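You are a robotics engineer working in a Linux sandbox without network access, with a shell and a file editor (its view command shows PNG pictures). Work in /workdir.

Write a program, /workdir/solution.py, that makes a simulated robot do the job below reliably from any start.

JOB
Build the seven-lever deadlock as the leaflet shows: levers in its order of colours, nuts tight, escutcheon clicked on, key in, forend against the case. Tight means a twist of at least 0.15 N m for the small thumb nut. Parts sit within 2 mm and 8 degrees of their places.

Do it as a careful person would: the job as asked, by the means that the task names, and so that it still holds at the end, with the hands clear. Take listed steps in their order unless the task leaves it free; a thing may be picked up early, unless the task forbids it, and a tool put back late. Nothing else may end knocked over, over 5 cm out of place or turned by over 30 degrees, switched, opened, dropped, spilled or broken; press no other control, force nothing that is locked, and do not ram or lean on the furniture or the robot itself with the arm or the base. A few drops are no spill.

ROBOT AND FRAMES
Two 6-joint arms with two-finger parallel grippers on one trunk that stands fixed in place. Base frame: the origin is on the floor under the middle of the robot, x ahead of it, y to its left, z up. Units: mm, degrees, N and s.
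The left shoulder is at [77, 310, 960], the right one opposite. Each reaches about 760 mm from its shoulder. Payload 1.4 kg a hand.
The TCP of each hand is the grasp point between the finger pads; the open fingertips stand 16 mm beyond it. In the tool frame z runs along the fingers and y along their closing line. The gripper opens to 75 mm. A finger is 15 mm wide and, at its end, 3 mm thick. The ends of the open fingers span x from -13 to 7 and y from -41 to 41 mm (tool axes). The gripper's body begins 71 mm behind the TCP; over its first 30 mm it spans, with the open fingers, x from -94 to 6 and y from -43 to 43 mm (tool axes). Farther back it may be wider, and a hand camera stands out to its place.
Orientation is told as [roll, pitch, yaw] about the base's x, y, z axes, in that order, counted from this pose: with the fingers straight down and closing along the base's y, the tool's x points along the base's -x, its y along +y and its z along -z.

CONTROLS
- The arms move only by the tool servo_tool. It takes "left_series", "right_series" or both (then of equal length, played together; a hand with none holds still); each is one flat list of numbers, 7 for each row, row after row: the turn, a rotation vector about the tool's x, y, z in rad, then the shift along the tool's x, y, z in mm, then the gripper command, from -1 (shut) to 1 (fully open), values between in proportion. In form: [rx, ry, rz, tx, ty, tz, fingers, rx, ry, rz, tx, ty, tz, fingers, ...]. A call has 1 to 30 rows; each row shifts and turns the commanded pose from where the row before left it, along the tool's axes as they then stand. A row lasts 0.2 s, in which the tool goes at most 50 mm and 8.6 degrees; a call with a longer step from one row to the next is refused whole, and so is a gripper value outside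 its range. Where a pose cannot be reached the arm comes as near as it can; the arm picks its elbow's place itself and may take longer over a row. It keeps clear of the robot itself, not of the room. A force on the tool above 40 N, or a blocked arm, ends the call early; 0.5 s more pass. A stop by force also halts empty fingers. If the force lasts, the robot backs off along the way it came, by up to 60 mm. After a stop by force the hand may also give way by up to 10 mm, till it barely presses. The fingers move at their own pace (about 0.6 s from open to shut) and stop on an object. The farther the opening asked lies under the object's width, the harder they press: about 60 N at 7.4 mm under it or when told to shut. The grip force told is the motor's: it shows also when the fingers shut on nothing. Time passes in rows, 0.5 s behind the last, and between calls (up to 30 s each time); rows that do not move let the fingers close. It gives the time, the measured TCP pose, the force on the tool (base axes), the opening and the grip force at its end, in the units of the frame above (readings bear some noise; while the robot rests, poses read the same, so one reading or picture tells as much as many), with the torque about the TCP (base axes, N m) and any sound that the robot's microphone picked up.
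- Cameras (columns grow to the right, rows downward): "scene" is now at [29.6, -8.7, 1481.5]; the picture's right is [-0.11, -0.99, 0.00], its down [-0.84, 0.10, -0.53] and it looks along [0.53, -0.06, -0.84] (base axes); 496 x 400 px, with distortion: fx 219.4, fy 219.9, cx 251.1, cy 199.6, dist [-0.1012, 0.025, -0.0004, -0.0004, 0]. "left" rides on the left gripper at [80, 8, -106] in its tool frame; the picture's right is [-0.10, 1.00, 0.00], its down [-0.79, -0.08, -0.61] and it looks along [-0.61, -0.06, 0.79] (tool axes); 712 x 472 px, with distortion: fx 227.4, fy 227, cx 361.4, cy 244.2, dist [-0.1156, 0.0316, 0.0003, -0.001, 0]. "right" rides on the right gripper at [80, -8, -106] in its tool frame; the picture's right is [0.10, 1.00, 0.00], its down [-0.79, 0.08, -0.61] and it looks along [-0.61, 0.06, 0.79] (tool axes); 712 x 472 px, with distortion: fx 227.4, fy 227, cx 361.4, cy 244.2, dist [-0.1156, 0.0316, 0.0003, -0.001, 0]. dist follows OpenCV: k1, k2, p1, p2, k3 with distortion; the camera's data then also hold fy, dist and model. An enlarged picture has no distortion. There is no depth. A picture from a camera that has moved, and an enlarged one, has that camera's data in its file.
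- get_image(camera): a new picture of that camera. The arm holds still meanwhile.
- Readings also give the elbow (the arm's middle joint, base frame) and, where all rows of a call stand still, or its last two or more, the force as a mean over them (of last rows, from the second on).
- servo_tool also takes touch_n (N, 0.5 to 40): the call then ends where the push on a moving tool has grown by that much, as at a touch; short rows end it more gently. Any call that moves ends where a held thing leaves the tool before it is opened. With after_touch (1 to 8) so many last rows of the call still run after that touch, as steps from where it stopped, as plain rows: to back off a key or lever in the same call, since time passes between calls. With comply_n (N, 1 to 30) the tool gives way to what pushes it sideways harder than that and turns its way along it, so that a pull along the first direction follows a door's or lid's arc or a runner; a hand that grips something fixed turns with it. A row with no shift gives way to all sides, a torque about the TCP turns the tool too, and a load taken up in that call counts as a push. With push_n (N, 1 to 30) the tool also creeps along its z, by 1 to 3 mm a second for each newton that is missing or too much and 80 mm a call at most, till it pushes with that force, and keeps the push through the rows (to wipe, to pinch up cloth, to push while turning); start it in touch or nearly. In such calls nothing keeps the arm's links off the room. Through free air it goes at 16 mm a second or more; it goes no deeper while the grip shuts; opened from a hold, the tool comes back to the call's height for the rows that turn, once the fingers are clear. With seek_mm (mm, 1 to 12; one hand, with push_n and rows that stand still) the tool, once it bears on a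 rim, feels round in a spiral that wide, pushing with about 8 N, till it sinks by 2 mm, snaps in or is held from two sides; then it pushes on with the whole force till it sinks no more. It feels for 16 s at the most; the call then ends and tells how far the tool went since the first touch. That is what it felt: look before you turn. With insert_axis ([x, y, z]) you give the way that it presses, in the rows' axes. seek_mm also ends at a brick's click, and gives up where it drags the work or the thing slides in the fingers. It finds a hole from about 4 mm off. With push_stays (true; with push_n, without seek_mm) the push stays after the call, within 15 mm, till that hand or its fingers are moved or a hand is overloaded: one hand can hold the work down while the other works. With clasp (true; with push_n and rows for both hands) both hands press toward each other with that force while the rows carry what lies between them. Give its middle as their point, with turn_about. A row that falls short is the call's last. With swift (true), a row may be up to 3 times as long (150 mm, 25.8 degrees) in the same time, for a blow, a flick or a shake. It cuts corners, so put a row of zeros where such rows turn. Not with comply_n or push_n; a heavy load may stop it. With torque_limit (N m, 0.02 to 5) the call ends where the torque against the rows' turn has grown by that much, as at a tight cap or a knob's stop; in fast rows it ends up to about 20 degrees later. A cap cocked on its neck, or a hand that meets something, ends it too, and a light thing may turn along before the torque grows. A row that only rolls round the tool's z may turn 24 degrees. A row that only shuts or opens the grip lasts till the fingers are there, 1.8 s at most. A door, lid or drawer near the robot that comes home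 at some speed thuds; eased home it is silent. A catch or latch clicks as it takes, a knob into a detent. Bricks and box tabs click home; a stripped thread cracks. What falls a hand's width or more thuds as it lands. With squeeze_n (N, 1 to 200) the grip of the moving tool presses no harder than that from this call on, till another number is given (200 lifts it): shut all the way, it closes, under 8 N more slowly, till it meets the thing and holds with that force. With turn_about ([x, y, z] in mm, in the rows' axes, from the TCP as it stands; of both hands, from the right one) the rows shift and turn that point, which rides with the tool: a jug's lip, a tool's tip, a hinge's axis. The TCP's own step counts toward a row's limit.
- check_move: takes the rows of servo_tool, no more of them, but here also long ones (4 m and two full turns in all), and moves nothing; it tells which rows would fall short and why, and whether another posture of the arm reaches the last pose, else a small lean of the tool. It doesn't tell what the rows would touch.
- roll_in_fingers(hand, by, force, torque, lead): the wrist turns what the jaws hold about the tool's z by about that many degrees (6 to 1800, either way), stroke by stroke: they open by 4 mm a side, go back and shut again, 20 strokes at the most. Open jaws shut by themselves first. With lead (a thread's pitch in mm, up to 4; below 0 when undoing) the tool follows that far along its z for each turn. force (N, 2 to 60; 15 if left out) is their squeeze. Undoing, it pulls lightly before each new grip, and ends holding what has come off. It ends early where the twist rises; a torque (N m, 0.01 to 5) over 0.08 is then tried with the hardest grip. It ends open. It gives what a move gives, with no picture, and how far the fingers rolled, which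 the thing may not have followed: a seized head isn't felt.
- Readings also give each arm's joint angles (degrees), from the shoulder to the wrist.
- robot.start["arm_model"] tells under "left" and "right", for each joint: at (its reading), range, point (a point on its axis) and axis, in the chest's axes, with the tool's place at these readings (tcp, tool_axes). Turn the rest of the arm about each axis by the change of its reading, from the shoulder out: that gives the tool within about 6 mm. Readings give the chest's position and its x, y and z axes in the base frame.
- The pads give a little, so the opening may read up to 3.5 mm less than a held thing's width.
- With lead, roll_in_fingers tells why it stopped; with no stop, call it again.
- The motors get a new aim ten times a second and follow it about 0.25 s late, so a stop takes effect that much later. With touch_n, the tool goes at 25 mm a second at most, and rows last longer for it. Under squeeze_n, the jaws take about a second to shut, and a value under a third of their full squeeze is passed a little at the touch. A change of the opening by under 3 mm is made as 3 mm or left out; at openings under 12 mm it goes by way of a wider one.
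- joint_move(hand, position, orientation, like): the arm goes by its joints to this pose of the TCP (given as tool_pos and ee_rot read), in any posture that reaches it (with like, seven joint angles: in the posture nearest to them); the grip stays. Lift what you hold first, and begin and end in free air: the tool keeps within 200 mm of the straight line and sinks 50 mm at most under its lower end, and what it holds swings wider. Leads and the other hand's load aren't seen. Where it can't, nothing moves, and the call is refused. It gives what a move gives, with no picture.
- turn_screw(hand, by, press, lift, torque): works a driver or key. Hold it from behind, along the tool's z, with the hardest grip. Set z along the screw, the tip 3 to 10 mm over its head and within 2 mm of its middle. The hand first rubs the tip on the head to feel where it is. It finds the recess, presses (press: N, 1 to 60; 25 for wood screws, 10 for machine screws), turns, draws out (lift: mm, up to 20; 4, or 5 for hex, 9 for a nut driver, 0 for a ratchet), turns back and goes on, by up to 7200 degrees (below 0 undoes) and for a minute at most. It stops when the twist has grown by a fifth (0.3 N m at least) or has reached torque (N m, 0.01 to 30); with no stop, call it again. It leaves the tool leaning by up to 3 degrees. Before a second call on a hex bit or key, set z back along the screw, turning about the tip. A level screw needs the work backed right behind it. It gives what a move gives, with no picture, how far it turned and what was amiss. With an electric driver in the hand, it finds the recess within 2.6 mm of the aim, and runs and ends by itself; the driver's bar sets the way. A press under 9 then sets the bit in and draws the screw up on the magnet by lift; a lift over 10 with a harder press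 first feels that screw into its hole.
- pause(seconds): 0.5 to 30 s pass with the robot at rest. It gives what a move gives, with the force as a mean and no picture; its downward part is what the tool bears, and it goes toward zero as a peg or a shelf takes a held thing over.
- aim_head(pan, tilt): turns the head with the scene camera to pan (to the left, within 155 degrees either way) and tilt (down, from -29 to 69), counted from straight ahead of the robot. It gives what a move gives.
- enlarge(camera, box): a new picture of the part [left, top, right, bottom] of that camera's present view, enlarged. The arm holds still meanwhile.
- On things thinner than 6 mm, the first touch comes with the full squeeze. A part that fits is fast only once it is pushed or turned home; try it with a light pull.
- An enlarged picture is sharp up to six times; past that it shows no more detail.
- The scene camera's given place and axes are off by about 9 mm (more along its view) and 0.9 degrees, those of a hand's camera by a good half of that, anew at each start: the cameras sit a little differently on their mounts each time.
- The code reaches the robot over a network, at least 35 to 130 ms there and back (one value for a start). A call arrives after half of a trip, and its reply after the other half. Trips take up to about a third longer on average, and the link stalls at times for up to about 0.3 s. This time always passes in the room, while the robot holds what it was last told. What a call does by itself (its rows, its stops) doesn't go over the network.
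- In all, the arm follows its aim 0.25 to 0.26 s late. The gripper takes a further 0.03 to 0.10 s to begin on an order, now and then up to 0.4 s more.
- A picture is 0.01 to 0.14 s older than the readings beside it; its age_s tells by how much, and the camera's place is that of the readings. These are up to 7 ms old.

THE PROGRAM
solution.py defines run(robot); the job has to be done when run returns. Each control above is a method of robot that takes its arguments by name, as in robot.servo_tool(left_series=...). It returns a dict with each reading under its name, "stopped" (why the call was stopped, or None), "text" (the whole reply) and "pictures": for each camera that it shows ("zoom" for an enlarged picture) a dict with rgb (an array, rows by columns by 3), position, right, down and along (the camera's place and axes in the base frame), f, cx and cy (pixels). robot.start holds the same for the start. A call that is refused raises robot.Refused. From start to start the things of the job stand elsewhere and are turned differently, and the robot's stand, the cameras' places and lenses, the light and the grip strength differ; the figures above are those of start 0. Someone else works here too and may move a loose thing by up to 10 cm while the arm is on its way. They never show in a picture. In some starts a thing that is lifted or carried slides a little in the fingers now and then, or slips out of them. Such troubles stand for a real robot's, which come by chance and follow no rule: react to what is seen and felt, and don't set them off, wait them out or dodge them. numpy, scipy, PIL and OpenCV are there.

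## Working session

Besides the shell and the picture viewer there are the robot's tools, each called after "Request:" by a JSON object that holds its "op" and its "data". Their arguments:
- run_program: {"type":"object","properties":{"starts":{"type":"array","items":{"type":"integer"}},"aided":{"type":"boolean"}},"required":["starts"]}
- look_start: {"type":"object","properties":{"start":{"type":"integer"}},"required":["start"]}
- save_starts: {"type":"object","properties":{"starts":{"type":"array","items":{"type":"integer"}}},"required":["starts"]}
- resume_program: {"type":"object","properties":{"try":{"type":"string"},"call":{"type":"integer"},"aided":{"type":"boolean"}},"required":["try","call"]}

Start 0 reads:
time_s: 0.0
left_tool_pos: [274.1, 451.6, 979.4]
left_ee_rot: [0.9, -0.1, 0.1]
left_wrist_force: [0.0, 0.4, 0.2]
left_moment: [0.03, 0.0, 0.01]
left_opening: 75.0
left_gripper_force: 0.0
left_joint angles: [-30.1, 5.4, 0.0, 99.0, 75.0, 90.7, -29.9]
left_elbow: [99.0, 321.7, 1222.9]
right_tool_pos: [249.4, -475.2, 978.2]
right_ee_rot: [-0.7, 0.4, -0.1]
right_wrist_force: [0.5, 0.4, 0.1]
right_moment: [-0.03, 0.02, 0.03]
right_opening: 75.0
right_gripper_force: 0.0
right_joint angles: [-36.4, 4.1, 0.0, 100.8, 75.0, 90.8, -36.4]
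right_elbow: [91.1, -323.0, 1223.1]
chest position: [-0.0, -0.1, 960.0]
chest axes: [[1.0, -0.0002, 0.0], [0.0002, 1.0, 0.0], [0.0, 0.0, 1.0]]
head pan, tilt: [-6.5, 57.7]
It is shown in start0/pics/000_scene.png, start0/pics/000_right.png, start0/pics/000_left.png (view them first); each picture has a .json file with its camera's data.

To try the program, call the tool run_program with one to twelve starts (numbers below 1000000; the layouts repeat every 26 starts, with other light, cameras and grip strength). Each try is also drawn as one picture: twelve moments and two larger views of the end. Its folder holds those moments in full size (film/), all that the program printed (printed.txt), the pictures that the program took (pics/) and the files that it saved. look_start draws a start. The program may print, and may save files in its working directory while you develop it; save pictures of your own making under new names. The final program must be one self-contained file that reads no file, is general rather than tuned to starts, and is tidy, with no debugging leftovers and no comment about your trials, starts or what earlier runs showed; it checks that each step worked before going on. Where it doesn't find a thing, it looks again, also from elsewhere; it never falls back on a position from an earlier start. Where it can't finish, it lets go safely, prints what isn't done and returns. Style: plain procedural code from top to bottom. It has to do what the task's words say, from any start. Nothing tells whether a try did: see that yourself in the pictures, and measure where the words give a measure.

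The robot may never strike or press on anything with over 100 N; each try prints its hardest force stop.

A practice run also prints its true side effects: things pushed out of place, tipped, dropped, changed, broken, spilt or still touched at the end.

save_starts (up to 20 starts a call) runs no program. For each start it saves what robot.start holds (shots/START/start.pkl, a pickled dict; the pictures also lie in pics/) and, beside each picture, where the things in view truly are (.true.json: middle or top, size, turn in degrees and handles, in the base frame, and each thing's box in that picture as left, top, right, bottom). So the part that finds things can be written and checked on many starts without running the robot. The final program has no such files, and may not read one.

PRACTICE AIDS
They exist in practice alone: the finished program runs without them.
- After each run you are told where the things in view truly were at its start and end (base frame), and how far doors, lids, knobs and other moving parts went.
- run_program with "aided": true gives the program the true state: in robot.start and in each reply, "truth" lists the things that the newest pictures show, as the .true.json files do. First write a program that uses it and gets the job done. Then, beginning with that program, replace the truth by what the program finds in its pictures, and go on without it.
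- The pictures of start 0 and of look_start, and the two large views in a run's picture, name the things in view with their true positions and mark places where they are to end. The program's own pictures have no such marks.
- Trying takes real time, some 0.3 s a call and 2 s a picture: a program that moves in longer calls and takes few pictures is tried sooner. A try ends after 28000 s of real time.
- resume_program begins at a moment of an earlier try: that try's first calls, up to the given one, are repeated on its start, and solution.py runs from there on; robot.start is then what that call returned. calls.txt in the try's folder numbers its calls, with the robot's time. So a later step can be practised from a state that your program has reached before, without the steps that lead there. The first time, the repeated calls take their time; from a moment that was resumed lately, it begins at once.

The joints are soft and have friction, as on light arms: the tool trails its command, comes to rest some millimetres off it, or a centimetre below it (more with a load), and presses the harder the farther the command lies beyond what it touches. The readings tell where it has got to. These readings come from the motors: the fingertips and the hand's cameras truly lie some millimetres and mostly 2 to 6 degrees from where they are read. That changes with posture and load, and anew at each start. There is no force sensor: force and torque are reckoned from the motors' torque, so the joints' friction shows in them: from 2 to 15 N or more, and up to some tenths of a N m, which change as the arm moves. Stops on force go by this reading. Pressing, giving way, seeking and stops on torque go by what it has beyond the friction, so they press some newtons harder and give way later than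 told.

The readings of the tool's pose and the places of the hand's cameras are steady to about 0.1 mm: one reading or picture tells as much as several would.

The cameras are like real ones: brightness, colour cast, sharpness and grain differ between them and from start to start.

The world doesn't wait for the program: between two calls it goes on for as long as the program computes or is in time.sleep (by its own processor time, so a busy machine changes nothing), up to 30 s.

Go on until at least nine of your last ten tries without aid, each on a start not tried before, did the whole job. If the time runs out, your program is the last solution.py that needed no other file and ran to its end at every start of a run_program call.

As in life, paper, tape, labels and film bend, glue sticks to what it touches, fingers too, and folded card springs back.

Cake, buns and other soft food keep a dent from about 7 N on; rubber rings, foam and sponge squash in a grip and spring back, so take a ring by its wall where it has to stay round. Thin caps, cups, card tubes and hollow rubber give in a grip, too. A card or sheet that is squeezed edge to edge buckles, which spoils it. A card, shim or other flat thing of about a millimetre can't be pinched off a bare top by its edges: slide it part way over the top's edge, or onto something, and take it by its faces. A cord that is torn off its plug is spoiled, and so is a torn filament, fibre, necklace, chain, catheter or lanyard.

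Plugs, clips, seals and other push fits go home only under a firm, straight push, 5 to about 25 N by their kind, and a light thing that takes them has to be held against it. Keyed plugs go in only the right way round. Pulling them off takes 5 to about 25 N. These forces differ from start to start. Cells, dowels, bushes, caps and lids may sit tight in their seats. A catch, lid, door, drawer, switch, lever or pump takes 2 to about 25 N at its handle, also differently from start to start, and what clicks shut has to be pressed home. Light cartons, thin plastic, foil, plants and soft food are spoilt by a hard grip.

```bash
cd /workdir; ls -laR . | head -50; cat start0/pics/*.json; nproc; free -g; python3 -c "import cv2, scipy, numpy; print(cv2.__version__, scipy.__version__, numpy.__version__)"
```

```text
.:
total 16
drwxr-xr-x  4 agent agent 4096 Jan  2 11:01 .
drwxr-xr-x 22 root  root  4096 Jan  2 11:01 ..
drwxr-xr-x  2 agent agent 4096 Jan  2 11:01 pics
drwxr-xr-x  3 agent agent 4096 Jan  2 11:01 start0

./pics:
total 8
drwxr-xr-x 2 agent agent 4096 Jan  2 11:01 .
drwxr-xr-x 4 agent agent 4096 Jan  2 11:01 ..

./start0:
total 12
drwxr-xr-x 3 agent agent 4096 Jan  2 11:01 .
drwxr-xr-x 4 agent agent 4096 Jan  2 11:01 ..
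drwxr-xr-x 2 agent agent 4096 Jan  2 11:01 pics

./start0/pics:
total 1248
drwxr-xr-x 2 agent agent   4096 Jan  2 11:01 .
drwxr-xr-x 3 agent agent   4096 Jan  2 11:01 ..
-rw-r--r-- 1 agent agent    275 Jan  1  1970 000_left.json
-rw-r--r-- 1 agent agent 465440 Jan  1  1970 000_left.png
-rw-r--r-- 1 agent agent    275 Jan  1  1970 000_right.json
-rw-r--r-- 1 agent agent 499544 Jan  1  1970 000_right.png
-rw-r--r-- 1 agent agent    274 Jan  1  1970 000_scene.json
-rw-r--r-- 1 agent agent 289724 Jan  1  1970 000_scene.png
{"position": [194.4, 457.6, 1086.9], "right": [0.0959, 0.9953, 0.0144], "down": [0.7864, -0.0846, 0.6119], "along": [0.6102, -0.0475, -0.7909], "f": 227.4, "cx": 361.4, "cy": 244.2, "fy": 227.0, "dist": [-0.1156, 0.0316, 0.0003, -0.001, 0], "model": "radial", "age_s": 0.024}{"position": [169.5, -482.0, 1084.5], "right": [-0.0951, 0.9954, -0.0131], "down": [0.7913, 0.0836, 0.6057], "along": [0.604, 0.0472, -0.7956], "f": 227.4, "cx": 361.4, "cy": 244.2, "fy": 227.0, "dist": [-0.1156, 0.0316, 0.0003, -0.001, 0], "model": "radial", "age_s": 0.015}{"position": [29.6, -8.7, 1481.5], "right": [-0.1142, -0.9935, 0.0], "down": [-0.8394, 0.0965, -0.5349], "along": [0.5314, -0.0611, -0.8449], "f": 219.4, "cx": 251.1, "cy": 199.6, "fy": 219.9, "dist": [-0.1012, 0.025, -0.0004, -0.0004, 0], "model": "radial", "age_s": 0.024}2
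               total        used        free      shared  buff/cache   available
Mem:               3           0           3           0           0           3
Swap:              0           0           0
4.12.0 1.16.1 2.3.5
```

View /workdir/start0/pics/000_scene.png

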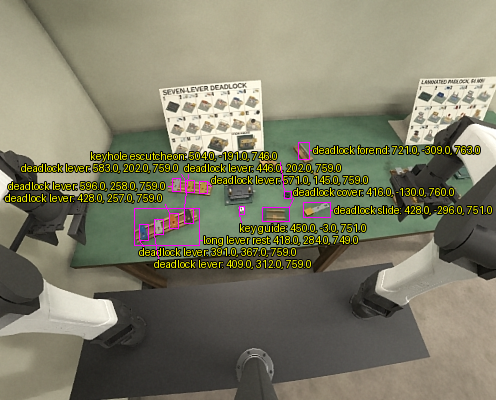

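View /workdir/start0/pics/000_right.png

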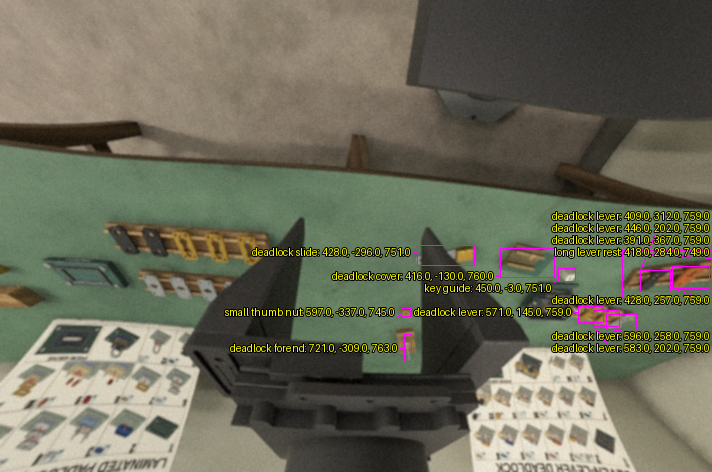

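View /workdir/start0/pics/000_left.png

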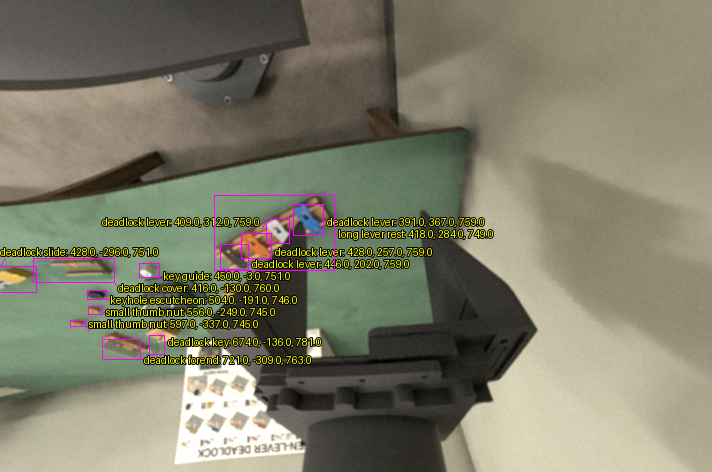

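Request:
{"op": "save_starts", "data": {"starts": [0,1,2,3,4,5,6,7,8,9,10,11,12,13,14,15,16,17,18,19]}}

```text
shots/0: start.pkl, pics/000_scene.true.json, pics/000_right.true.json, pics/000_left.true.json
shots/1: start.pkl, pics/000_scene.true.json, pics/000_right.true.json, pics/000_left.true.json
shots/2: start.pkl, pics/000_scene.true.json, pics/000_right.true.json, pics/000_left.true.json
shots/3: start.pkl, pics/000_scene.true.json, pics/000_right.true.json, pics/000_left.true.json
shots/4: start.pkl, pics/000_scene.true.json, pics/000_right.true.json, pics/000_left.true.json
shots/5: start.pkl, pics/000_scene.true.json, pics/000_right.true.json, pics/000_left.true.json
shots/6: start.pkl, pics/000_scene.true.json, pics/000_right.true.json, pics/000_left.true.json
shots/7: start.pkl, pics/000_scene.true.json, pics/000_right.true.json, pics/000_left.true.json
shots/8: start.pkl, pics/000_scene.true.json, pics/000_right.true.json, pics/000_left.true.json
shots/9: start.pkl, pics/000_scene.true.json, pics/000_right.true.json, pics/000_left.true.json
shots/10: start.pkl, pics/000_scene.true.json, pics/000_right.true.json, pics/000_left.true.json
shots/11: start.pkl, pics/000_scene.true.json, pics/000_right.true.json, pics/000_left.true.json
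shots/12: start.pkl, pics/000_scene.true.json, pics/000_right.true.json, pics/000_left.true.json
shots/13: start.pkl, pics/000_scene.true.json, pics/000_right.true.json, pics/000_left.true.json
shots/14: start.pkl, pics/000_scene.true.json, pics/000_right.true.json, pics/000_left.true.json
shots/15: start.pkl, pics/000_scene.true.json, pics/000_right.true.json, pics/000_left.true.json
shots/16: start.pkl, pics/000_scene.true.json, pics/000_right.true.json, pics/000_left.true.json
shots/17: start.pkl, pics/000_scene.true.json, pics/000_right.true.json, pics/000_left.true.json
shots/18: start.pkl, pics/000_scene.true.json, pics/000_right.true.json, pics/000_left.true.json
shots/19: start.pkl, pics/000_scene.true.json, pics/000_right.true.json, pics/000_left.true.json
```

```bash
cd /workdir; ls -R shots | head -30; cat shots/0/pics/*.true.json | head -300
```

```text
shots:
0
1
10
11
12
13
14
15
16
17
18
19
2
3
4
5
6
7
8
9

shots/0:
pics
start.pkl

shots/0/pics:
000_left.json
000_left.png
000_left.true.json
{"time_s": 0.0, "things": [{"name": "deadlock slide", "centre": [428.0, -296.0, 751.0], "size": [107.0, 26.0, 23.0], "yaw": 108.0, "tilt": 0, "foot_top_z": [740.0, 763.0], "box": [-26, 266, 36, 292]}, {"name": "key guide", "centre": [450.0, -3.0, 751.0], "size": [16.0, 18.0, 22.0], "yaw": -79.0, "tilt": 0, "foot_top_z": [740.0, 762.0], "box": [139, 263, 159, 277]}, {"name": "deadlock lever", "centre": [428.0, 257.0, 759.0], "size": [62.0, 24.0, 3.0], "yaw": -160.0, "tilt": 0, "foot_top_z": [758.0, 761.0], "box": [241, 233, 271, 258]}, {"name": "deadlock lever", "centre": [596.0, 258.0, 759.0], "size": [62.0, 24.0, 3.0], "yaw": 164.0, "tilt": 0, "foot_top_z": [758.0, 761.0]}, {"name": "deadlock lever", "centre": [391.0, 367.0, 759.0], "size": [62.0, 24.0, 3.0], "yaw":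 -161.0, "tilt": 0, "foot_top_z": [758.0, 761.0], "box": [293, 204, 323, 235]}, {"name": "deadlock lever", "centre": [571.0, 145.0, 759.0], "size": [62.0, 24.0, 3.0], "yaw": 169.0, "tilt": 0, "foot_top_z": [758.0, 761.0]}, {"name": "deadlock lever", "centre": [446.0, 202.0, 759.0], "size": [62.0, 24.0, 3.0], "yaw": -165.0, "tilt": 0, "foot_top_z": [758.0, 761.0], "box": [220, 244, 248, 269]}, {"name": "deadlock lever", "centre": [409.0, 312.0, 759.0], "size": [62.0, 24.0, 3.0], "yaw": -161.0, "tilt": 0, "foot_top_z": [758.0, 761.0], "box": [266, 219, 289, 243]}, {"name": "deadlock lever", "centre": [583.0, 202.0, 759.0], "size": [62.0, 24.0, 3.0], "yaw": 169.0, "tilt": 0, "foot_top_z": [758.0, 761.0]}, {"name": "deadlock cover", "centre": [416.0, -130.0, 760.0], "size": [100.0, 58.0, 4.0], "yaw": -98.0, "tilt": 0, "foot_top_z": [758.0, 762.0], "box": [33, 258, 114, 282]}, {"name": "deadlock key", "centre": [674.0, -136.0, 781.0], "size": [6.0, 26.0, 70.0], "yaw": -68.0, "tilt": 0, "foot_top_z": [746.0, 816.0], "box": [149, 335, 164, 354]}, {"name": "deadlock forend", "centre": [721.0, -309.0, 763.0], "size": [4.0, 88.0, 34.0], "yaw": -73.0, "tilt": 0, "foot_top_z": [746.0, 780.0], "box": [102, 339, 140, 359]}, {"name": "small thumb nut", "centre": [556.0, -249.0, 745.0], "size": [21.0, 21.0, 11.0], "yaw": 98.0, "tilt": 0, "foot_top_z": [740.0, 751.0], "box": [88, 306, 102, 314]}, {"name": "small thumb nut", "centre": [597.0, -337.0, 745.0], "size": [21.0, 21.0, 11.0], "yaw": 122.0, "tilt": 0, "foot_top_z": [740.0, 751.0], "box": [70, 320, 85, 326]}, {"name": "keyhole escutcheon", "centre": [504.0, -191.0, 746.0], "size": [22.0, 27.0, 12.0], "yaw": 160.0, "tilt": 0, "foot_top_z": [740.0, 752.0], "box": [87, 290, 106, 299]}, {"name": "long lever rest", "centre": [418.0, 284.0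, 749.0], "size": [236.0, 58.0, 18.0], "yaw": -72.0, "tilt": 0, "foot_top_z": [740.0, 758.0], "box": [214, 195, 334, 270]}]}{"time_s": 0.0, "things": [{"name": "deadlock slide", "centre": [428.0, -296.0, 751.0], "size": [107.0, 26.0, 23.0], "yaw": 108.0, "tilt": 0, "foot_top_z": [740.0, 763.0], "box": [417, 245, 474, 265]}, {"name": "key guide", "centre": [450.0, -3.0, 751.0], "size": [16.0, 18.0, 22.0], "yaw": -79.0, "tilt": 0, "foot_top_z": [740.0, 762.0], "box": [558, 268, 575, 281]}, {"name": "deadlock lever", "centre": [428.0, 257.0, 759.0], "size": [62.0, 24.0, 3.0], "yaw": -160.0, "tilt": 0, "foot_top_z": [758.0, 761.0], "box": [672, 266, 709, 288]}, {"name": "deadlock lever", "centre": [596.0, 258.0, 759.0], "size": [62.0, 24.0, 3.0], "yaw": 164.0, "tilt": 0, "foot_top_z": [758.0, 761.0], "box": [606, 314, 636, 329]}, {"name": "deadlock lever", "centre": [391.0, 367.0, 759.0], "size": [62.0, 24.0, 3.0], "yaw": -161.0, "tilt": 0, "foot_top_z": [758.0, 761.0], "box": [759, 257, 834, 284]}, {"name": "deadlock lever", "centre": [571.0, 145.0, 759.0], "size": [62.0, 24.0, 3.0], "yaw": 169.0, "tilt": 0, "foot_top_z": [758.0, 761.0], "box": [578, 306, 603, 322]}, {"name": "deadlock lever", "centre": [446.0, 202.0, 759.0], "size": [62.0, 24.0, 3.0], "yaw": -165.0, "tilt": 0, "foot_top_z": [758.0, 761.0], "box": [640, 270, 670, 291]}, {"name": "deadlock lever", "centre": [409.0, 312.0, 759.0], "size": [62.0, 24.0, 3.0], "yaw": -161.0, "tilt": 0, "foot_top_z": [758.0, 761.0], "box": [711, 261, 762, 287]}, {"name": "deadlock lever", "centre": [583.0, 202.0, 759.0], "size": [62.0, 24.0, 3.0], "yaw": 169.0, "tilt": 0, "foot_top_z": [758.0, 761.0], "box": [593, 310, 619, 326]}, {"name": "deadlock cover", "centre": [416.0, -130.0, 760.0], "size": [100.0, 58.0, 4.0], "yaw": -98.0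, "tilt": 0, "foot_top_z": [758.0, 762.0], "box": [500, 248, 554, 277]}, {"name": "deadlock key", "centre": [674.0, -136.0, 781.0], "size": [6.0, 26.0, 70.0], "yaw": -68.0, "tilt": 0, "foot_top_z": [746.0, 816.0]}, {"name": "deadlock forend", "centre": [721.0, -309.0, 763.0], "size": [4.0, 88.0, 34.0], "yaw": -73.0, "tilt": 0, "foot_top_z": [746.0, 780.0], "box": [404, 334, 411, 361]}, {"name": "small thumb nut", "centre": [556.0, -249.0, 745.0], "size": [21.0, 21.0, 11.0], "yaw": 98.0, "tilt": 0, "foot_top_z": [740.0, 751.0]}, {"name": "small thumb nut", "centre": [597.0, -337.0, 745.0], "size": [21.0, 21.0, 11.0], "yaw": 122.0, "tilt": 0, "foot_top_z": [740.0, 751.0], "box": [401, 308, 410, 316]}, {"name": "keyhole escutcheon", "centre": [504.0, -191.0, 746.0], "size": [22.0, 27.0, 12.0], "yaw": 160.0, "tilt": 0, "foot_top_z": [740.0, 752.0]}, {"name": "long lever rest", "centre": [418.0, 284.0, 749.0], "size": [236.0, 58.0, 18.0], "yaw": -72.0, "tilt": 0, "foot_top_z": [740.0, 758.0], "box": [622, 250, 846, 297]}]}{"time_s": 0.0, "things": [{"name": "deadlock slide", "centre": [428.0, -296.0, 751.0], "size": [107.0, 26.0, 23.0], "yaw": 108.0, "tilt": 0, "foot_top_z": [740.0, 763.0], "box": [303, 202, 330, 217]}, {"name": "key guide", "centre": [450.0, -3.0, 751.0], "size": [16.0, 18.0, 22.0], "yaw": -79.0, "tilt": 0, "foot_top_z": [740.0, 762.0], "box": [239, 206, 244, 214]}, {"name": "deadlock lever", "centre": [428.0, 257.0, 759.0], "size": [62.0, 24.0, 3.0], "yaw": -160.0, "tilt": 0, "foot_top_z": [758.0, 761.0], "box": [169, 213, 178, 228]}, {"name": "deadlock lever", "centre": [596.0, 258.0, 759.0], "size": [62.0, 24.0, 3.0], "yaw": 164.0, "tilt": 0, "foot_top_z": [758.0, 761.0], "box": [172, 178, 180, 191]}, {"name": "deadlock lever", "centre": [391.0, 367.0, 759.0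], "size": [62.0, 24.0, 3.0], "yaw": -161.0, "tilt": 0, "foot_top_z": [758.0, 761.0], "box": [139, 224, 148, 240]}, {"name": "deadlock lever", "centre": [571.0, 145.0, 759.0], "size": [62.0, 24.0, 3.0], "yaw": 169.0, "tilt": 0, "foot_top_z": [758.0, 761.0], "box": [199, 181, 207, 193]}, {"name": "deadlock lever", "centre": [446.0, 202.0, 759.0], "size": [62.0, 24.0, 3.0], "yaw": -165.0, "tilt": 0, "foot_top_z": [758.0, 761.0], "box": [184, 208, 193, 223]}, {"name": "deadlock lever", "centre": [409.0, 312.0, 759.0], "size": [62.0, 24.0, 3.0], "yaw": -161.0, "tilt": 0, "foot_top_z": [758.0, 761.0], "box": [154, 219, 163, 234]}, {"name": "deadlock lever", "centre": [583.0, 202.0, 759.0], "size": [62.0, 24.0, 3.0], "yaw": 169.0, "tilt": 0, "foot_top_z": [758.0, 761.0], "box": [185, 180, 194, 192]}, {"name": "deadlock cover", "centre": [416.0, -130.0, 760.0], "size": [100.0, 58.0, 4.0], "yaw": -98.0, "tilt": 0, "foot_top_z": [758.0, 762.0], "box": [262, 207, 289, 221]}, {"name": "deadlock key", "centre": [674.0, -136.0, 781.0], "size": [6.0, 26.0, 70.0], "yaw": -68.0, "tilt": 0, "foot_top_z": [746.0, 816.0]}, {"name": "deadlock forend", "centre": [721.0, -309.0, 763.0], "size": [4.0, 88.0, 34.0], "yaw": -73.0, "tilt": 0, "foot_top_z": [746.0, 780.0], "box": [298, 142, 309, 159]}, {"name": "small thumb nut", "centre": [556.0, -249.0, 745.0], "size": [21.0, 21.0, 11.0], "yaw": 98.0, "tilt": 0, "foot_top_z": [740.0, 751.0]}, {"name": "small thumb nut", "centre": [597.0, -337.0, 745.0], "size": [21.0, 21.0, 11.0], "yaw": 122.0, "tilt": 0, "foot_top_z": [740.0, 751.0]}, {"name": "keyhole escutcheon", "centre": [504.0, -191.0, 746.0], "size": [22.0, 27.0, 12.0], "yaw": 160.0, "tilt": 0, "foot_top_z": [740.0, 752.0], "box": [284, 191, 291, 198]}, {"name": "long lever rest", "centre":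 [418.0, 284.0, 749.0], "size": [236.0, 58.0, 18.0], "yaw": -72.0, "tilt": 0, "foot_top_z": [740.0, 758.0], "box": [134, 208, 199, 245]}]}
```

```bash
cd /workdir; cat > show_truth.py <<'E'
import json,sys,glob
for s in sys.argv[1:]:
    seen={}
    for f in glob.glob(f'shots/{s}/pics/*.true.json'):
        d=json.load(open(f))
        for t in d['things']:
            seen[(t['name'],tuple(t.get('centre',t.get('top',[]))))]=t
    print('start',s)
    for k in sorted(seen):
        t=seen[k]; print('  ',{a:b for a,b in t.items() if a!='box'})
E
python3 show_truth.py 0 1 2 3; python3 -c "
import pickle
d=pickle.load(open('shots/0/start.pkl','rb'))
for k,v in d.items():
    if k!='pictures': print(k,':',v)
for k,v in d['pictures'].items(): print(k,{a:(b if a!='rgb' else b.shape) for a,b in v.items()})
"
```

```text
start 0
   {'name': 'deadlock cover', 'centre': [416.0, -130.0, 760.0], 'size': [100.0, 58.0, 4.0], 'yaw': -98.0, 'tilt': 0, 'foot_top_z': [758.0, 762.0]}
   {'name': 'deadlock forend', 'centre': [721.0, -309.0, 763.0], 'size': [4.0, 88.0, 34.0], 'yaw': -73.0, 'tilt': 0, 'foot_top_z': [746.0, 780.0]}
   {'name': 'deadlock key', 'centre': [674.0, -136.0, 781.0], 'size': [6.0, 26.0, 70.0], 'yaw': -68.0, 'tilt': 0, 'foot_top_z': [746.0, 816.0]}
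   {'name': 'deadlock lever', 'centre': [391.0, 367.0, 759.0], 'size': [62.0, 24.0, 3.0], 'yaw': -161.0, 'tilt': 0, 'foot_top_z': [758.0, 761.0]}
   {'name': 'deadlock lever', 'centre': [409.0, 312.0, 759.0], 'size': [62.0, 24.0, 3.0], 'yaw': -161.0, 'tilt': 0, 'foot_top_z': [758.0, 761.0]}
   {'name': 'deadlock lever', 'centre': [428.0, 257.0, 759.0], 'size': [62.0, 24.0, 3.0], 'yaw': -160.0, 'tilt': 0, 'foot_top_z': [758.0, 761.0]}
   {'name': 'deadlock lever', 'centre': [446.0, 202.0, 759.0], 'size': [62.0, 24.0, 3.0], 'yaw': -165.0, 'tilt': 0, 'foot_top_z': [758.0, 761.0]}
   {'name': 'deadlock lever', 'centre': [571.0, 145.0, 759.0], 'size': [62.0, 24.0, 3.0], 'yaw': 169.0, 'tilt': 0, 'foot_top_z': [758.0, 761.0]}
   {'name': 'deadlock lever', 'centre': [583.0, 202.0, 759.0], 'size': [62.0, 24.0, 3.0], 'yaw': 169.0, 'tilt': 0, 'foot_top_z': [758.0, 761.0]}
   {'name': 'deadlock lever', 'centre': [596.0, 258.0, 759.0], 'size': [62.0, 24.0, 3.0], 'yaw': 164.0, 'tilt': 0, 'foot_top_z': [758.0, 761.0]}
   {'name': 'deadlock slide', 'centre': [428.0, -296.0, 751.0], 'size': [107.0, 26.0, 23.0], 'yaw': 108.0, 'tilt': 0, 'foot_top_z': [740.0, 763.0]}
   {'name': 'key guide', 'centre': [450.0, -3.0, 751.0], 'size': [16.0, 18.0, 22.0], 'yaw': -79.0, 'tilt': 0, 'foot_top_z': [740.0, 762.0]}
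   {'name': 'keyhole escutcheon', 'centre': [504.0, -191.0, 746.0], 'size': [22.0, 27.0, 12.0], 'yaw': 160.0, 'tilt': 0, 'foot_top_z': [740.0, 752.0]}
   {'name': 'long lever rest', 'centre': [418.0, 284.0, 749.0], 'size': [236.0, 58.0, 18.0], 'yaw': -72.0, 'tilt': 0, 'foot_top_z': [740.0, 758.0]}
   {'name': 'small thumb nut', 'centre': [556.0, -249.0, 745.0], 'size': [21.0, 21.0, 11.0], 'yaw': 98.0, 'tilt': 0, 'foot_top_z': [740.0, 751.0]}
   {'name': 'small thumb nut', 'centre': [597.0, -337.0, 745.0], 'size': [21.0, 21.0, 11.0], 'yaw': 122.0, 'tilt': 0, 'foot_top_z': [740.0, 751.0]}
start 1
   {'name': 'deadlock cover', 'centre': [379.0, -76.0, 760.0], 'size': [100.0, 58.0, 4.0], 'yaw': -109.0, 'tilt': 0, 'foot_top_z': [758.0, 762.0]}
   {'name': 'deadlock forend', 'centre': [498.0, -259.0, 763.0], 'size': [4.0, 88.0, 34.0], 'yaw': -82.0, 'tilt': 0, 'foot_top_z': [746.0, 780.0]}
   {'name': 'deadlock key', 'centre': [554.0, -136.0, 781.0], 'size': [6.0, 26.0, 70.0], 'yaw': -64.0, 'tilt': 0, 'foot_top_z': [746.0, 816.0]}
   {'name': 'deadlock lever', 'centre': [246.0, 140.0, 759.0], 'size': [62.0, 24.0, 3.0], 'yaw': 166.0, 'tilt': 0, 'foot_top_z': [758.0, 761.0]}
   {'name': 'deadlock lever', 'centre': [257.0, 197.0, 759.0], 'size': [62.0, 24.0, 3.0], 'yaw': 171.0, 'tilt': 0, 'foot_top_z': [758.0, 761.0]}
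   {'name': 'deadlock lever', 'centre': [269.0, 254.0, 759.0], 'size': [62.0, 24.0, 3.0], 'yaw': 170.0, 'tilt': 0, 'foot_top_z': [758.0, 761.0]}
   {'name': 'deadlock lever', 'centre': [280.0, 311.0, 759.0], 'size': [62.0, 24.0, 3.0], 'yaw': 170.0, 'tilt': 0, 'foot_top_z': [758.0, 761.0]}
   {'name': 'deadlock lever', 'centre': [373.0, 229.0, 759.0], 'size': [62.0, 24.0, 3.0], 'yaw': 169.0, 'tilt': 0, 'foot_top_z': [758.0, 761.0]}
   {'name': 'deadlock lever', 'centre': [386.0, 285.0, 759.0], 'size': [62.0, 24.0, 3.0], 'yaw': 169.0, 'tilt': 0, 'foot_top_z': [758.0, 761.0]}
   {'name': 'deadlock lever', 'centre': [400.0, 341.0, 759.0], 'size': [62.0, 24.0, 3.0], 'yaw': 164.0, 'tilt': 0, 'foot_top_z': [758.0, 761.0]}
   {'name': 'deadlock slide', 'centre': [279.0, -35.0, 751.0], 'size': [107.0, 26.0, 23.0], 'yaw': -115.0, 'tilt': 0, 'foot_top_z': [740.0, 763.0]}
   {'name': 'key guide', 'centre': [322.0, -162.0, 751.0], 'size': [16.0, 18.0, 22.0], 'yaw': -164.0, 'tilt': 0, 'foot_top_z': [740.0, 762.0]}
   {'name': 'keyhole escutcheon', 'centre': [378.0, -249.0, 746.0], 'size': [22.0, 27.0, 12.0], 'yaw': -114.0, 'tilt': 0, 'foot_top_z': [740.0, 752.0]}
   {'name': 'long lever rest', 'centre': [263.0, 225.0, 749.0], 'size': [236.0, 58.0, 18.0], 'yaw': -101.0, 'tilt': 0, 'foot_top_z': [740.0, 758.0]}
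   {'name': 'small thumb nut', 'centre': [329.0, -246.0, 745.0], 'size': [21.0, 21.0, 11.0], 'yaw': 129.0, 'tilt': 0, 'foot_top_z': [740.0, 751.0]}
   {'name': 'small thumb nut', 'centre': [483.0, -407.0, 745.0], 'size': [21.0, 21.0, 11.0], 'yaw': -75.0, 'tilt': 0, 'foot_top_z': [740.0, 751.0]}
start 2
   {'name': 'deadlock cover', 'centre': [373.0, -76.0, 760.0], 'size': [100.0, 58.0, 4.0], 'yaw': -117.0, 'tilt': 0, 'foot_top_z': [758.0, 762.0]}
   {'name': 'deadlock forend', 'centre': [527.0, -318.0, 763.0], 'size': [4.0, 88.0, 34.0], 'yaw': -80.0, 'tilt': 0, 'foot_top_z': [746.0, 780.0]}
   {'name': 'deadlock key', 'centre': [521.0, -131.0, 781.0], 'size': [6.0, 26.0, 70.0], 'yaw': -72.0, 'tilt': 0, 'foot_top_z': [746.0, 816.0]}
   {'name': 'deadlock lever', 'centre': [217.0, 410.0, 759.0], 'size': [62.0, 24.0, 3.0], 'yaw': -153.0, 'tilt': 0, 'foot_top_z': [758.0, 761.0]}
   {'name': 'deadlock lever', 'centre': [242.0, 357.0, 759.0], 'size': [62.0, 24.0, 3.0], 'yaw': -154.0, 'tilt': 0, 'foot_top_z': [758.0, 761.0]}
   {'name': 'deadlock lever', 'centre': [267.0, 305.0, 759.0], 'size': [62.0, 24.0, 3.0], 'yaw': -153.0, 'tilt': 0, 'foot_top_z': [758.0, 761.0]}
   {'name': 'deadlock lever', 'centre': [292.0, 253.0, 759.0], 'size': [62.0, 24.0, 3.0], 'yaw': -158.0, 'tilt': 0, 'foot_top_z': [758.0, 761.0]}
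   {'name': 'deadlock lever', 'centre': [415.0, 192.0, 759.0], 'size': [62.0, 24.0, 3.0], 'yaw': 179.0, 'tilt': 0, 'foot_top_z': [758.0, 761.0]}
   {'name': 'deadlock lever', 'centre': [418.0, 250.0, 759.0], 'size': [62.0, 24.0, 3.0], 'yaw': 179.0, 'tilt': 0, 'foot_top_z': [758.0, 761.0]}
   {'name': 'deadlock lever', 'centre': [421.0, 308.0, 759.0], 'size': [62.0, 24.0, 3.0], 'yaw': 174.0, 'tilt': 0, 'foot_top_z': [758.0, 761.0]}
   {'name': 'deadlock slide', 'centre': [236.0, 73.0, 751.0], 'size': [107.0, 26.0, 23.0], 'yaw': 13.0, 'tilt': 0, 'foot_top_z': [740.0, 763.0]}
   {'name': 'key guide', 'centre': [347.0, -235.0, 751.0], 'size': [16.0, 18.0, 22.0], 'yaw': 137.0, 'tilt': 0, 'foot_top_z': [740.0, 762.0]}
   {'name': 'keyhole escutcheon', 'centre': [281.0, -250.0, 746.0], 'size': [22.0, 27.0, 12.0], 'yaw': 85.0, 'tilt': 0, 'foot_top_z': [740.0, 752.0]}
   {'name': 'short lever rest', 'centre': [418.0, 250.0, 749.0], 'size': [180.0, 58.0, 18.0], 'yaw': -93.0, 'tilt': 0, 'foot_top_z': [740.0, 758.0]}
   {'name': 'small thumb nut', 'centre': [197.0, -199.0, 745.0], 'size': [21.0, 21.0, 11.0], 'yaw': 19.0, 'tilt': 0, 'foot_top_z': [740.0, 751.0]}
   {'name': 'small thumb nut', 'centre': [438.0, -309.0, 745.0], 'size': [21.0, 21.0, 11.0], 'yaw': 43.0, 'tilt': 0, 'foot_top_z': [740.0, 751.0]}
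start 3
   {'name': 'cover rest', 'centre': [270.0, -60.0, 749.0], 'size': [70.0, 54.0, 18.0], 'yaw': -102.0, 'tilt': 0, 'foot_top_z': [740.0, 758.0]}
   {'name': 'deadlock cover', 'centre': [270.0, -60.0, 760.0], 'size': [100.0, 58.0, 4.0], 'yaw': -102.0, 'tilt': 0, 'foot_top_z': [758.0, 762.0]}
   {'name': 'deadlock forend', 'centre': [511.0, -364.0, 763.0], 'size': [4.0, 88.0, 34.0], 'yaw': -69.0, 'tilt': 0, 'foot_top_z': [746.0, 780.0]}
   {'name': 'deadlock key', 'centre': [517.0, -208.0, 781.0], 'size': [6.0, 26.0, 70.0], 'yaw': -73.0, 'tilt': 0, 'foot_top_z': [746.0, 816.0]}
   {'name': 'deadlock lever', 'centre': [200.0, 62.0, 759.0], 'size': [62.0, 24.0, 3.0], 'yaw': 158.0, 'tilt': 0, 'foot_top_z': [758.0, 761.0]}
   {'name': 'deadlock lever', 'centre': [219.0, 117.0, 759.0], 'size': [62.0, 24.0, 3.0], 'yaw': 163.0, 'tilt': 0, 'foot_top_z': [758.0, 761.0]}
   {'name': 'deadlock lever', 'centre': [238.0, 171.0, 759.0], 'size': [62.0, 24.0, 3.0], 'yaw': 162.0, 'tilt': 0, 'foot_top_z': [758.0, 761.0]}
   {'name': 'deadlock lever', 'centre': [257.0, 226.0, 759.0], 'size': [62.0, 24.0, 3.0], 'yaw': 162.0, 'tilt': 0, 'foot_top_z': [758.0, 761.0]}
   {'name': 'deadlock lever', 'centre': [459.0, 173.0, 759.0], 'size': [62.0, 24.0, 3.0], 'yaw': -164.0, 'tilt': 0, 'foot_top_z': [758.0, 761.0]}
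   {'name': 'deadlock lever', 'centre': [478.0, 118.0, 759.0], 'size': [62.0, 24.0, 3.0], 'yaw': -159.0, 'tilt': 0, 'foot_top_z': [758.0, 761.0]}
   {'name': 'deadlock lever', 'centre': [496.0, 63.0, 759.0], 'size': [62.0, 24.0, 3.0], 'yaw': -159.0, 'tilt': 0, 'foot_top_z': [758.0, 761.0]}
   {'name': 'deadlock slide', 'centre': [252.0, -254.0, 751.0], 'size': [107.0, 26.0, 23.0], 'yaw': -143.0, 'tilt': 0, 'foot_top_z': [740.0, 763.0]}
   {'name': 'key guide', 'centre': [512.0, -21.0, 751.0], 'size': [16.0, 18.0, 22.0], 'yaw': 20.0, 'tilt': 0, 'foot_top_z': [740.0, 762.0]}
   {'name': 'keyhole escutcheon', 'centre': [380.0, -225.0, 746.0], 'size': [22.0, 27.0, 12.0], 'yaw': 31.0, 'tilt': 0, 'foot_top_z': [740.0, 752.0]}
   {'name': 'small thumb nut', 'centre': [256.0, -362.0, 745.0], 'size': [21.0, 21.0, 11.0], 'yaw': 96.0, 'tilt': 0, 'foot_top_z': [740.0, 751.0]}
   {'name': 'small thumb nut', 'centre': [393.0, -309.0, 745.0], 'size': [21.0, 21.0, 11.0], 'yaw': 62.0, 'tilt': 0, 'foot_top_z': [740.0, 751.0]}
stopped : None
text : time_s: 0.0
left_tool_pos: [274.1, 451.6, 979.4]
left_ee_rot: [0.9, -0.1, 0.1]
left_wrist_force: [0.0, 0.4, 0.2]
left_moment: [0.03, 0.0, 0.01]
left_opening: 75.0
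left_gripper_force: 0.0
left_joint angles: [-30.1, 5.4, 0.0, 99.0, 75.0, 90.7, -29.9]
left_elbow: [99.0, 321.7, 1222.9]
right_tool_pos: [249.4, -475.2, 978.2]
right_ee_rot: [-0.7, 0.4, -0.1]
right_wrist_force: [0.5, 0.4, 0.1]
right_moment: [-0.03, 0.02, 0.03]
right_opening: 75.0
right_gripper_force: 0.0
right_joint angles: [-36.4, 4.1, 0.0, 100.8, 75.0, 90.8, -36.4]
right_elbow: [91.1, -323.0, 1223.1]
chest position: [-0.0, -0.1, 960.0]
chest axes: [[1.0, -0.0002, 0.0], [0.0002, 1.0, 0.0], [0.0, 0.0, 1.0]]
head pan, tilt: [-6.5, 57.7]
time_s : 0.0
left_tool_pos : [274.1, 451.6, 979.4]
left_ee_rot : [0.9, -0.1, 0.1]
left_wrist_force : [0.0, 0.4, 0.2]
left_moment : [0.03, 0.0, 0.01]
left_opening : 75.0
left_gripper_force : 0.0
left_joint angles : [-30.1, 5.4, 0.0, 99.0, 75.0, 90.7, -29.9]
left_elbow : [99.0, 321.7, 1222.9]
right_tool_pos : [249.4, -475.2, 978.2]
right_ee_rot : [-0.7, 0.4, -0.1]
right_wrist_force : [0.5, 0.4, 0.1]
right_moment : [-0.03, 0.02, 0.03]
right_opening : 75.0
right_gripper_force : 0.0
right_joint angles : [-36.4, 4.1, 0.0, 100.8, 75.0, 90.8, -36.4]
right_elbow : [91.1, -323.0, 1223.1]
chest position : [-0.0, -0.1, 960.0]
chest axes : [[1.0, -0.0002, 0.0], [0.0002, 1.0, 0.0], [0.0, 0.0, 1.0]]
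head pan, tilt : [-6.5, 57.7]
arm_model : {'left': {'at': [-30.06, 5.41, 0.0, 99.05, 75.02, 90.71, -29.91], 'range': [[-148.0, 173.0], [-88.0, 118.0], [0.0, 0.0], [2.0, 175.0], [-88.0, 88.0], [2.0, 178.0], [-118.0, 118.0]], 'point': [[60.0, 300.0, -40.9], [77.3, 310.0, 0.0], [77.3, 310.0, 0.0], [98.9, 322.5, 262.8], [317.2, 448.8, 259.8], [351.9, 469.0, 186.1], [317.8, 449.7, 150.5]], 'axis': [[0.0, 0.0, -1.0], [-0.5009, 0.8655, 0.0], [0.0, 0.0, 0.0], [-0.5009, 0.8655, 0.0], [-0.5009, 0.8655, 0.0], [0.8654, 0.5009, 0.0091], [-0.0017, -0.0154, 0.9999]], 'slides': [False, False, False, False, False, False, False], 'tcp': [274.0, 451.6, 19.4], 'tool_axes': [[-1.0, -0.0028, -0.0017], [-0.0028, 0.9999, 0.0154], [0.0017, 0.0154, -0.9999]]}, 'right': {'at': [-36.43, 4.15, 0.0, 100.75, 74.96, 90.8, -36.36], 'range': [[-148.0, 173.0], [-88.0, 118.0], [0.0, 0.0], [2.0, 175.0], [-88.0, 88.0], [2.0, 178.0], [-118.0, 118.0]], 'point': [[60.0, -300.0, -40.9], [76.1, -311.9, 0.0], [76.1, -311.9, 0.0], [91.5, -323.2, 263.3], [294.4, -473.0, 258.3], [326.3, -496.5, 184.4], [294.3, -473.5, 149.0]], 'axis': [[0.0, 0.0, 1.0], [0.5938, 0.8046, 0.0], [0.0, 0.0, 0.0], [0.5938, 0.8046, 0.0], [0.5938, 0.8046, 0.0], [-0.8046, 0.5938, -0.0024], [-0.0063, -0.0127, -0.9999]], 'slides': [False, False, False, False, False, False, False], 'tcp': [249.5, -475.1, 18.3], 'tool_axes': [[-1.0, 0.0013, 0.0063], [0.0012, 0.9999, -0.0127], [-0.0063, -0.0127, -0.9999]]}}
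scene {'position': array([  29.6,   -8.7, 1481.5]), 'right': array([-0.1142, -0.9935,  0.    ]), 'down': array([-0.8394,  0.0965, -0.5349]), 'along': array([ 0.5314, -0.0611, -0.8449]), 'f': 219.4, 'cx': 251.1, 'cy': 199.6, 'fy': 219.9, 'dist': array([-0.1012,  0.025 , -0.0004, -0.0004,  0.    ]), 'model': 'radial', 'age_s': 0.024, 'rgb': (400, 496, 3)}
right {'position': array([ 169.5, -482. , 1084.5]), 'right': array([-0.0951,  0.9954, -0.0131]), 'down': array([0.7913, 0.0836, 0.6057]), 'along': array([ 0.604 ,  0.0472, -0.7956]), 'f': 227.4, 'cx': 361.4, 'cy': 244.2, 'fy': 227.0, 'dist': array([-0.1156,  0.0316,  0.0003, -0.001 ,  0.    ]), 'model': 'radial', 'age_s': 0.015, 'rgb': (472, 712, 3)}
left {'position': array([ 194.4,  457.6, 1086.9]), 'right': array([0.0959, 0.9953, 0.0144]), 'down': array([ 0.7864, -0.0846,  0.6119]), 'along': array([ 0.6102, -0.0475, -0.7909]), 'f': 227.4, 'cx': 361.4, 'cy': 244.2, 'fy': 227.0, 'dist': array([-0.1156,  0.0316,  0.0003, -0.001 ,  0.    ]), 'model': 'radial', 'age_s': 0.024, 'rgb': (472, 712, 3)}
```

```bash
cd /workdir; cat > solution.py <<'E'
import numpy as np
def run(robot):
    r=robot.enlarge(camera="scene", box=[150,75,275,175])
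    print(r['text']); print({k:v for k,v in r['pictures']['zoom'].items() if k!='rgb'}, r['pictures']['zoom']['rgb'].shape)
    for box in ([155,80,215,130],[205,78,265,128],[160,115,220,165],[205,115,265,165],[200,170,283,237],[130,170,220,250],[260,170,343,237],[260,130,343,197]):
        r=robot.enlarge(camera="scene", box=box)
        print({k:v for k,v in r['pictures']['zoom'].items() if k!='rgb'}, r['pictures']['zoom']['rgb'].shape)
E
```

```text
(no output)
```

Request:
{"op": "run_program", "data": {"starts": [0], "aided": true}}

```text
start 0: the program ran to its end; ended at 1 s after 9 calls; force stops 0; side effects: none; picture: runs/002_start0/film.png
truly, at the start (base frame, mm): deadlock slide middle [428.0, -296.0, 751.0], turned 108.0 degrees; key guide middle [450.0, -3.0, 751.0], turned -79.0 degrees; deadlock lever middle [428.0, 257.0, 759.0], turned -160.0 degrees; deadlock lever middle [596.0, 258.0, 759.0], turned 164.0 degrees; deadlock lever middle [391.0, 367.0, 759.0], turned -161.0 degrees; deadlock lever middle [571.0, 145.0, 759.0], turned 169.0 degrees; deadlock lever middle [446.0, 202.0, 759.0], turned -165.0 degrees; deadlock lever middle [409.0, 312.0, 759.0], turned -161.0 degrees; deadlock lever middle [583.0, 202.0, 759.0], turned 169.0 degrees; deadlock cover middle [416.0, -130.0, 760.0], turned -98.0 degrees; deadlock key middle [674.0, -136.0, 781.0], turned -68.0 degrees; deadlock forend middle [721.0, -309.0, 763.0], turned -73.0 degrees; small thumb nut middle [556.0, -249.0, 745.0], turned 98.0 degrees; small thumb nut middle [597.0, -337.0, 745.0], turned 122.0 degrees; keyhole escutcheon middle [504.0, -191.0, 746.0], turned 160.0 degrees; long lever rest middle [418.0, 284.0, 749.0], turned -72.0 degrees
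truly, at the end (base frame, mm): deadlock slide middle [428.0, -296.0, 751.0], turned 108.0 degrees; key guide middle [450.0, -3.0, 751.0], turned -79.0 degrees; deadlock lever middle [428.0, 257.0, 759.0], turned -160.0 degrees; deadlock lever middle [596.0, 258.0, 759.0], turned 164.0 degrees; deadlock lever middle [391.0, 367.0, 759.0], turned -161.0 degrees; deadlock lever middle [571.0, 145.0, 759.0], turned 169.0 degrees; deadlock lever middle [446.0, 202.0, 759.0], turned -165.0 degrees; deadlock lever middle [409.0, 312.0, 759.0], turned -161.0 degrees; deadlock lever middle [583.0, 202.0, 759.0], turned 169.0 degrees; deadlock cover middle [416.0, -130.0, 760.0], turned -98.0 degrees; deadlock key middle [674.0, -136.0, 781.0], turned -68.0 degrees; deadlock forend middle [721.0, -309.0, 763.0], turned -73.0 degrees; small thumb nut middle [556.0, -249.0, 745.0], turned 98.0 degrees; small thumb nut middle [597.0, -337.0, 745.0], turned 122.0 degrees; keyhole escutcheon middle [504.0, -191.0, 746.0], turned 160.0 degrees; long lever rest middle [418.0, 284.0, 749.0], turned -72.0 degrees
3.71 times; it has an f, cx and cy of its own
{'position': array([  29.6,   -8.7, 1481.5]), 'right': array([-0.114 , -0.9935,  0.    ]), 'down': array([-0.8394,  0.0963, -0.5349]), 'along': array([ 0.5314, -0.061 , -0.8449]), 'f': 814.7, 'cx': 399.5, 'cy': 485.6, 'age_s': 0.014} (394, 496, 3)
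{'position': array([  29.6,   -8.7, 1481.5]), 'right': array([-0.114 , -0.9935,  0.    ]), 'down': array([-0.8394,  0.0963, -0.5349]), 'along': array([ 0.5314, -0.0609, -0.8449]), 'f': 1578.2, 'cx': 741.5, 'cy': 899.9, 'age_s': 0.027} (394, 496, 3)
{'position': array([  29.6,   -8.7, 1481.5]), 'right': array([-0.114 , -0.9935,  0.    ]), 'down': array([-0.8394,  0.0963, -0.5349]), 'along': array([ 0.5314, -0.0609, -0.8449]), 'f': 1621.1, 'cx': 370.7, 'cy': 927.7, 'age_s': 0.031} (394, 496, 3)
{'position': array([  29.6,   -8.7, 1481.5]), 'right': array([-0.114 , -0.9935,  0.    ]), 'down': array([-0.8394,  0.0963, -0.5349]), 'along': array([ 0.5314, -0.0609, -0.8449]), 'f': 1652.0, 'cx': 719.3, 'cy': 655.4, 'age_s': 0.044} (394, 496, 3)
{'position': array([  29.6,   -8.7, 1481.5]), 'right': array([-0.114 , -0.9935,  0.    ]), 'down': array([-0.8394,  0.0963, -0.5349]), 'along': array([ 0.5314, -0.061 , -0.8449]), 'f': 1684.0, 'cx': 373.7, 'cy': 659.8, 'age_s': 0.014} (394, 496, 3)
{'position': array([  29.6,   -8.7, 1481.5]), 'right': array([-0.114 , -0.9935,  0.    ]), 'down': array([-0.8394,  0.0963, -0.5349]), 'along': array([ 0.5314, -0.061 , -0.8449]), 'f': 1285.1, 'cx': 305.0, 'cy': 174.0, 'age_s': 0.017} (394, 496, 3)
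{'position': array([  29.6,   -8.7, 1481.5]), 'right': array([-0.114 , -0.9935,  0.    ]), 'down': array([-0.8394,  0.0963, -0.5349]), 'along': array([ 0.5314, -0.061 , -0.8449]), 'f': 1047.0, 'cx': 621.6, 'cy': 145.1, 'age_s': 0.021} (394, 496, 3)
{'position': array([  29.6,   -8.7, 1481.5]), 'right': array([-0.114 , -0.9935,  0.    ]), 'down': array([-0.8394,  0.0963, -0.5349]), 'along': array([ 0.5314, -0.061 , -0.8449]), 'f': 1268.1, 'cx': -49.0, 'cy': 173.7, 'age_s': 0.034} (394, 496, 3)
{'position': array([  29.6,   -8.7, 1481.5]), 'right': array([-0.114 , -0.9935,  0.    ]), 'down': array([-0.8394,  0.0963, -0.5349]), 'along': array([ 0.5314, -0.061 , -0.8449]), 'f': 1258.0, 'cx': -48.4, 'cy': 409.3, 'age_s': 0.041} (394, 496, 3)
```

```bash
cd /workdir; ls -R runs | head -60; cat runs/002_start0/calls.txt; head -c 1500 runs/002_start0/printed.txt; cat > mont.py <<'E'
import sys,cv2,numpy as np
out=sys.argv[1]; cols=int(sys.argv[2]); sc=float(sys.argv[3]); fs=sys.argv[4:]
ims=[cv2.imread(f) for f in fs]
ims=[cv2.resize(i,None,fx=sc,fy=sc,interpolation=cv2.INTER_CUBIC if sc>1 else cv2.INTER_AREA) for i in ims]
h=max(i.shape[0] for i in ims); w=max(i.shape[1] for i in ims)
rows=(len(ims)+cols-1)//cols
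M=np.zeros((rows*h,cols*w,3),np.uint8)
for k,(i,f) in enumerate(zip(ims,fs)):
    r,c=divmod(k,cols); M[r*h:r*h+i.shape[0],c*w:c*w+i.shape[1]]=i
    cv2.putText(M,f.split('/')[-1][:-4],(c*w+3,r*h+12),cv2.FONT_HERSHEY_SIMPLEX,0.4,(0,255,255),1)
cv2.imwrite(out,M)
E
python3 mont.py pics/m.png 2 1.6 $(ls runs/002_start0/pics/*zoom*.png | sed -n 2,5p); python3 mont.py pics/m2.png 2 1.6 $(ls runs/002_start0/pics/*zoom*.png | sed -n 6,9p)
```

```text
runs:
002_start0

runs/002_start0:
calls.txt
film
film.png
pics
printed.txt
solution.py

runs/002_start0/film:
00_0s.png
01_0s.png
02_0s.png
03_0s.png
04_0s.png
05_0s.png
06_1s.png
07_1s.png
08_1s.png
09_1s.png
10_1s.png
11_1s.png

runs/002_start0/pics:
000_left.json
000_left.png
000_right.json
000_right.png
000_scene.json
000_scene.png
001_zoom.json
001_zoom.png
002_zoom.json
002_zoom.png
003_zoom.json
003_zoom.png
004_zoom.json
004_zoom.png
005_zoom.json
005_zoom.png
006_zoom.json
006_zoom.png
007_zoom.json
007_zoom.png
008_zoom.json
008_zoom.png
009_zoom.json
009_zoom.png
1 0.1 s enlarge
2 0.2 s enlarge
3 0.2 s enlarge
4 0.3 s enlarge
5 0.4 s enlarge
6 0.5 s enlarge
7 0.5 s enlarge
8 0.6 s enlarge
9 0.8 s enlarge
3.71 times; it has an f, cx and cy of its own
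{'position': array([  29.6,   -8.7, 1481.5]), 'right': array([-0.114 , -0.9935,  0.    ]), 'down': array([-0.8394,  0.0963, -0.5349]), 'along': array([ 0.5314, -0.061 , -0.8449]), 'f': 814.7, 'cx': 399.5, 'cy': 485.6, 'age_s': 0.014} (394, 496, 3)
{'position': array([  29.6,   -8.7, 1481.5]), 'right': array([-0.114 , -0.9935,  0.    ]), 'down': array([-0.8394,  0.0963, -0.5349]), 'along': array([ 0.5314, -0.0609, -0.8449]), 'f': 1578.2, 'cx': 741.5, 'cy': 899.9, 'age_s': 0.027} (394, 496, 3)
{'position': array([  29.6,   -8.7, 1481.5]), 'right': array([-0.114 , -0.9935,  0.    ]), 'down': array([-0.8394,  0.0963, -0.5349]), 'along': array([ 0.5314, -0.0609, -0.8449]), 'f': 1621.1, 'cx': 370.7, 'cy': 927.7, 'age_s': 0.031} (394, 496, 3)
{'position': array([  29.6,   -8.7, 1481.5]), 'right': array([-0.114 , -0.9935,  0.    ]), 'down': array([-0.8394,  0.0963, -0.5349]), 'along': array([ 0.5314, -0.0609, -0.8449]), 'f': 1652.0, 'cx': 719.3, 'cy': 655.4, 'age_s': 0.044} (394, 496, 3)
{'position': array([  29.6,   -8.7, 1481.5]), 'right': array([-0.114 , -0.9935,  0.    ]), 'down': array([-0.8394,  0.0963, -0.5349]), 'along': array([ 0.5314, -0.061 , -0.8449]), 'f': 1684.0, 'cx': 373.7, 'cy': 659.8, 'age_s': 0.014} (394, 496, 3)
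{'position': array([  29.6,   -8.7, 1481.5]), 'right': array([-0.114 , -0.9935,  0.    ]), 'down': array([-0.8394,  0.0963, -0.5349]), 'along': array([ 0.5314, -0.061 , -0.8449]), 'f': 1285.1, 'cx': 305.0, 'cy'
```

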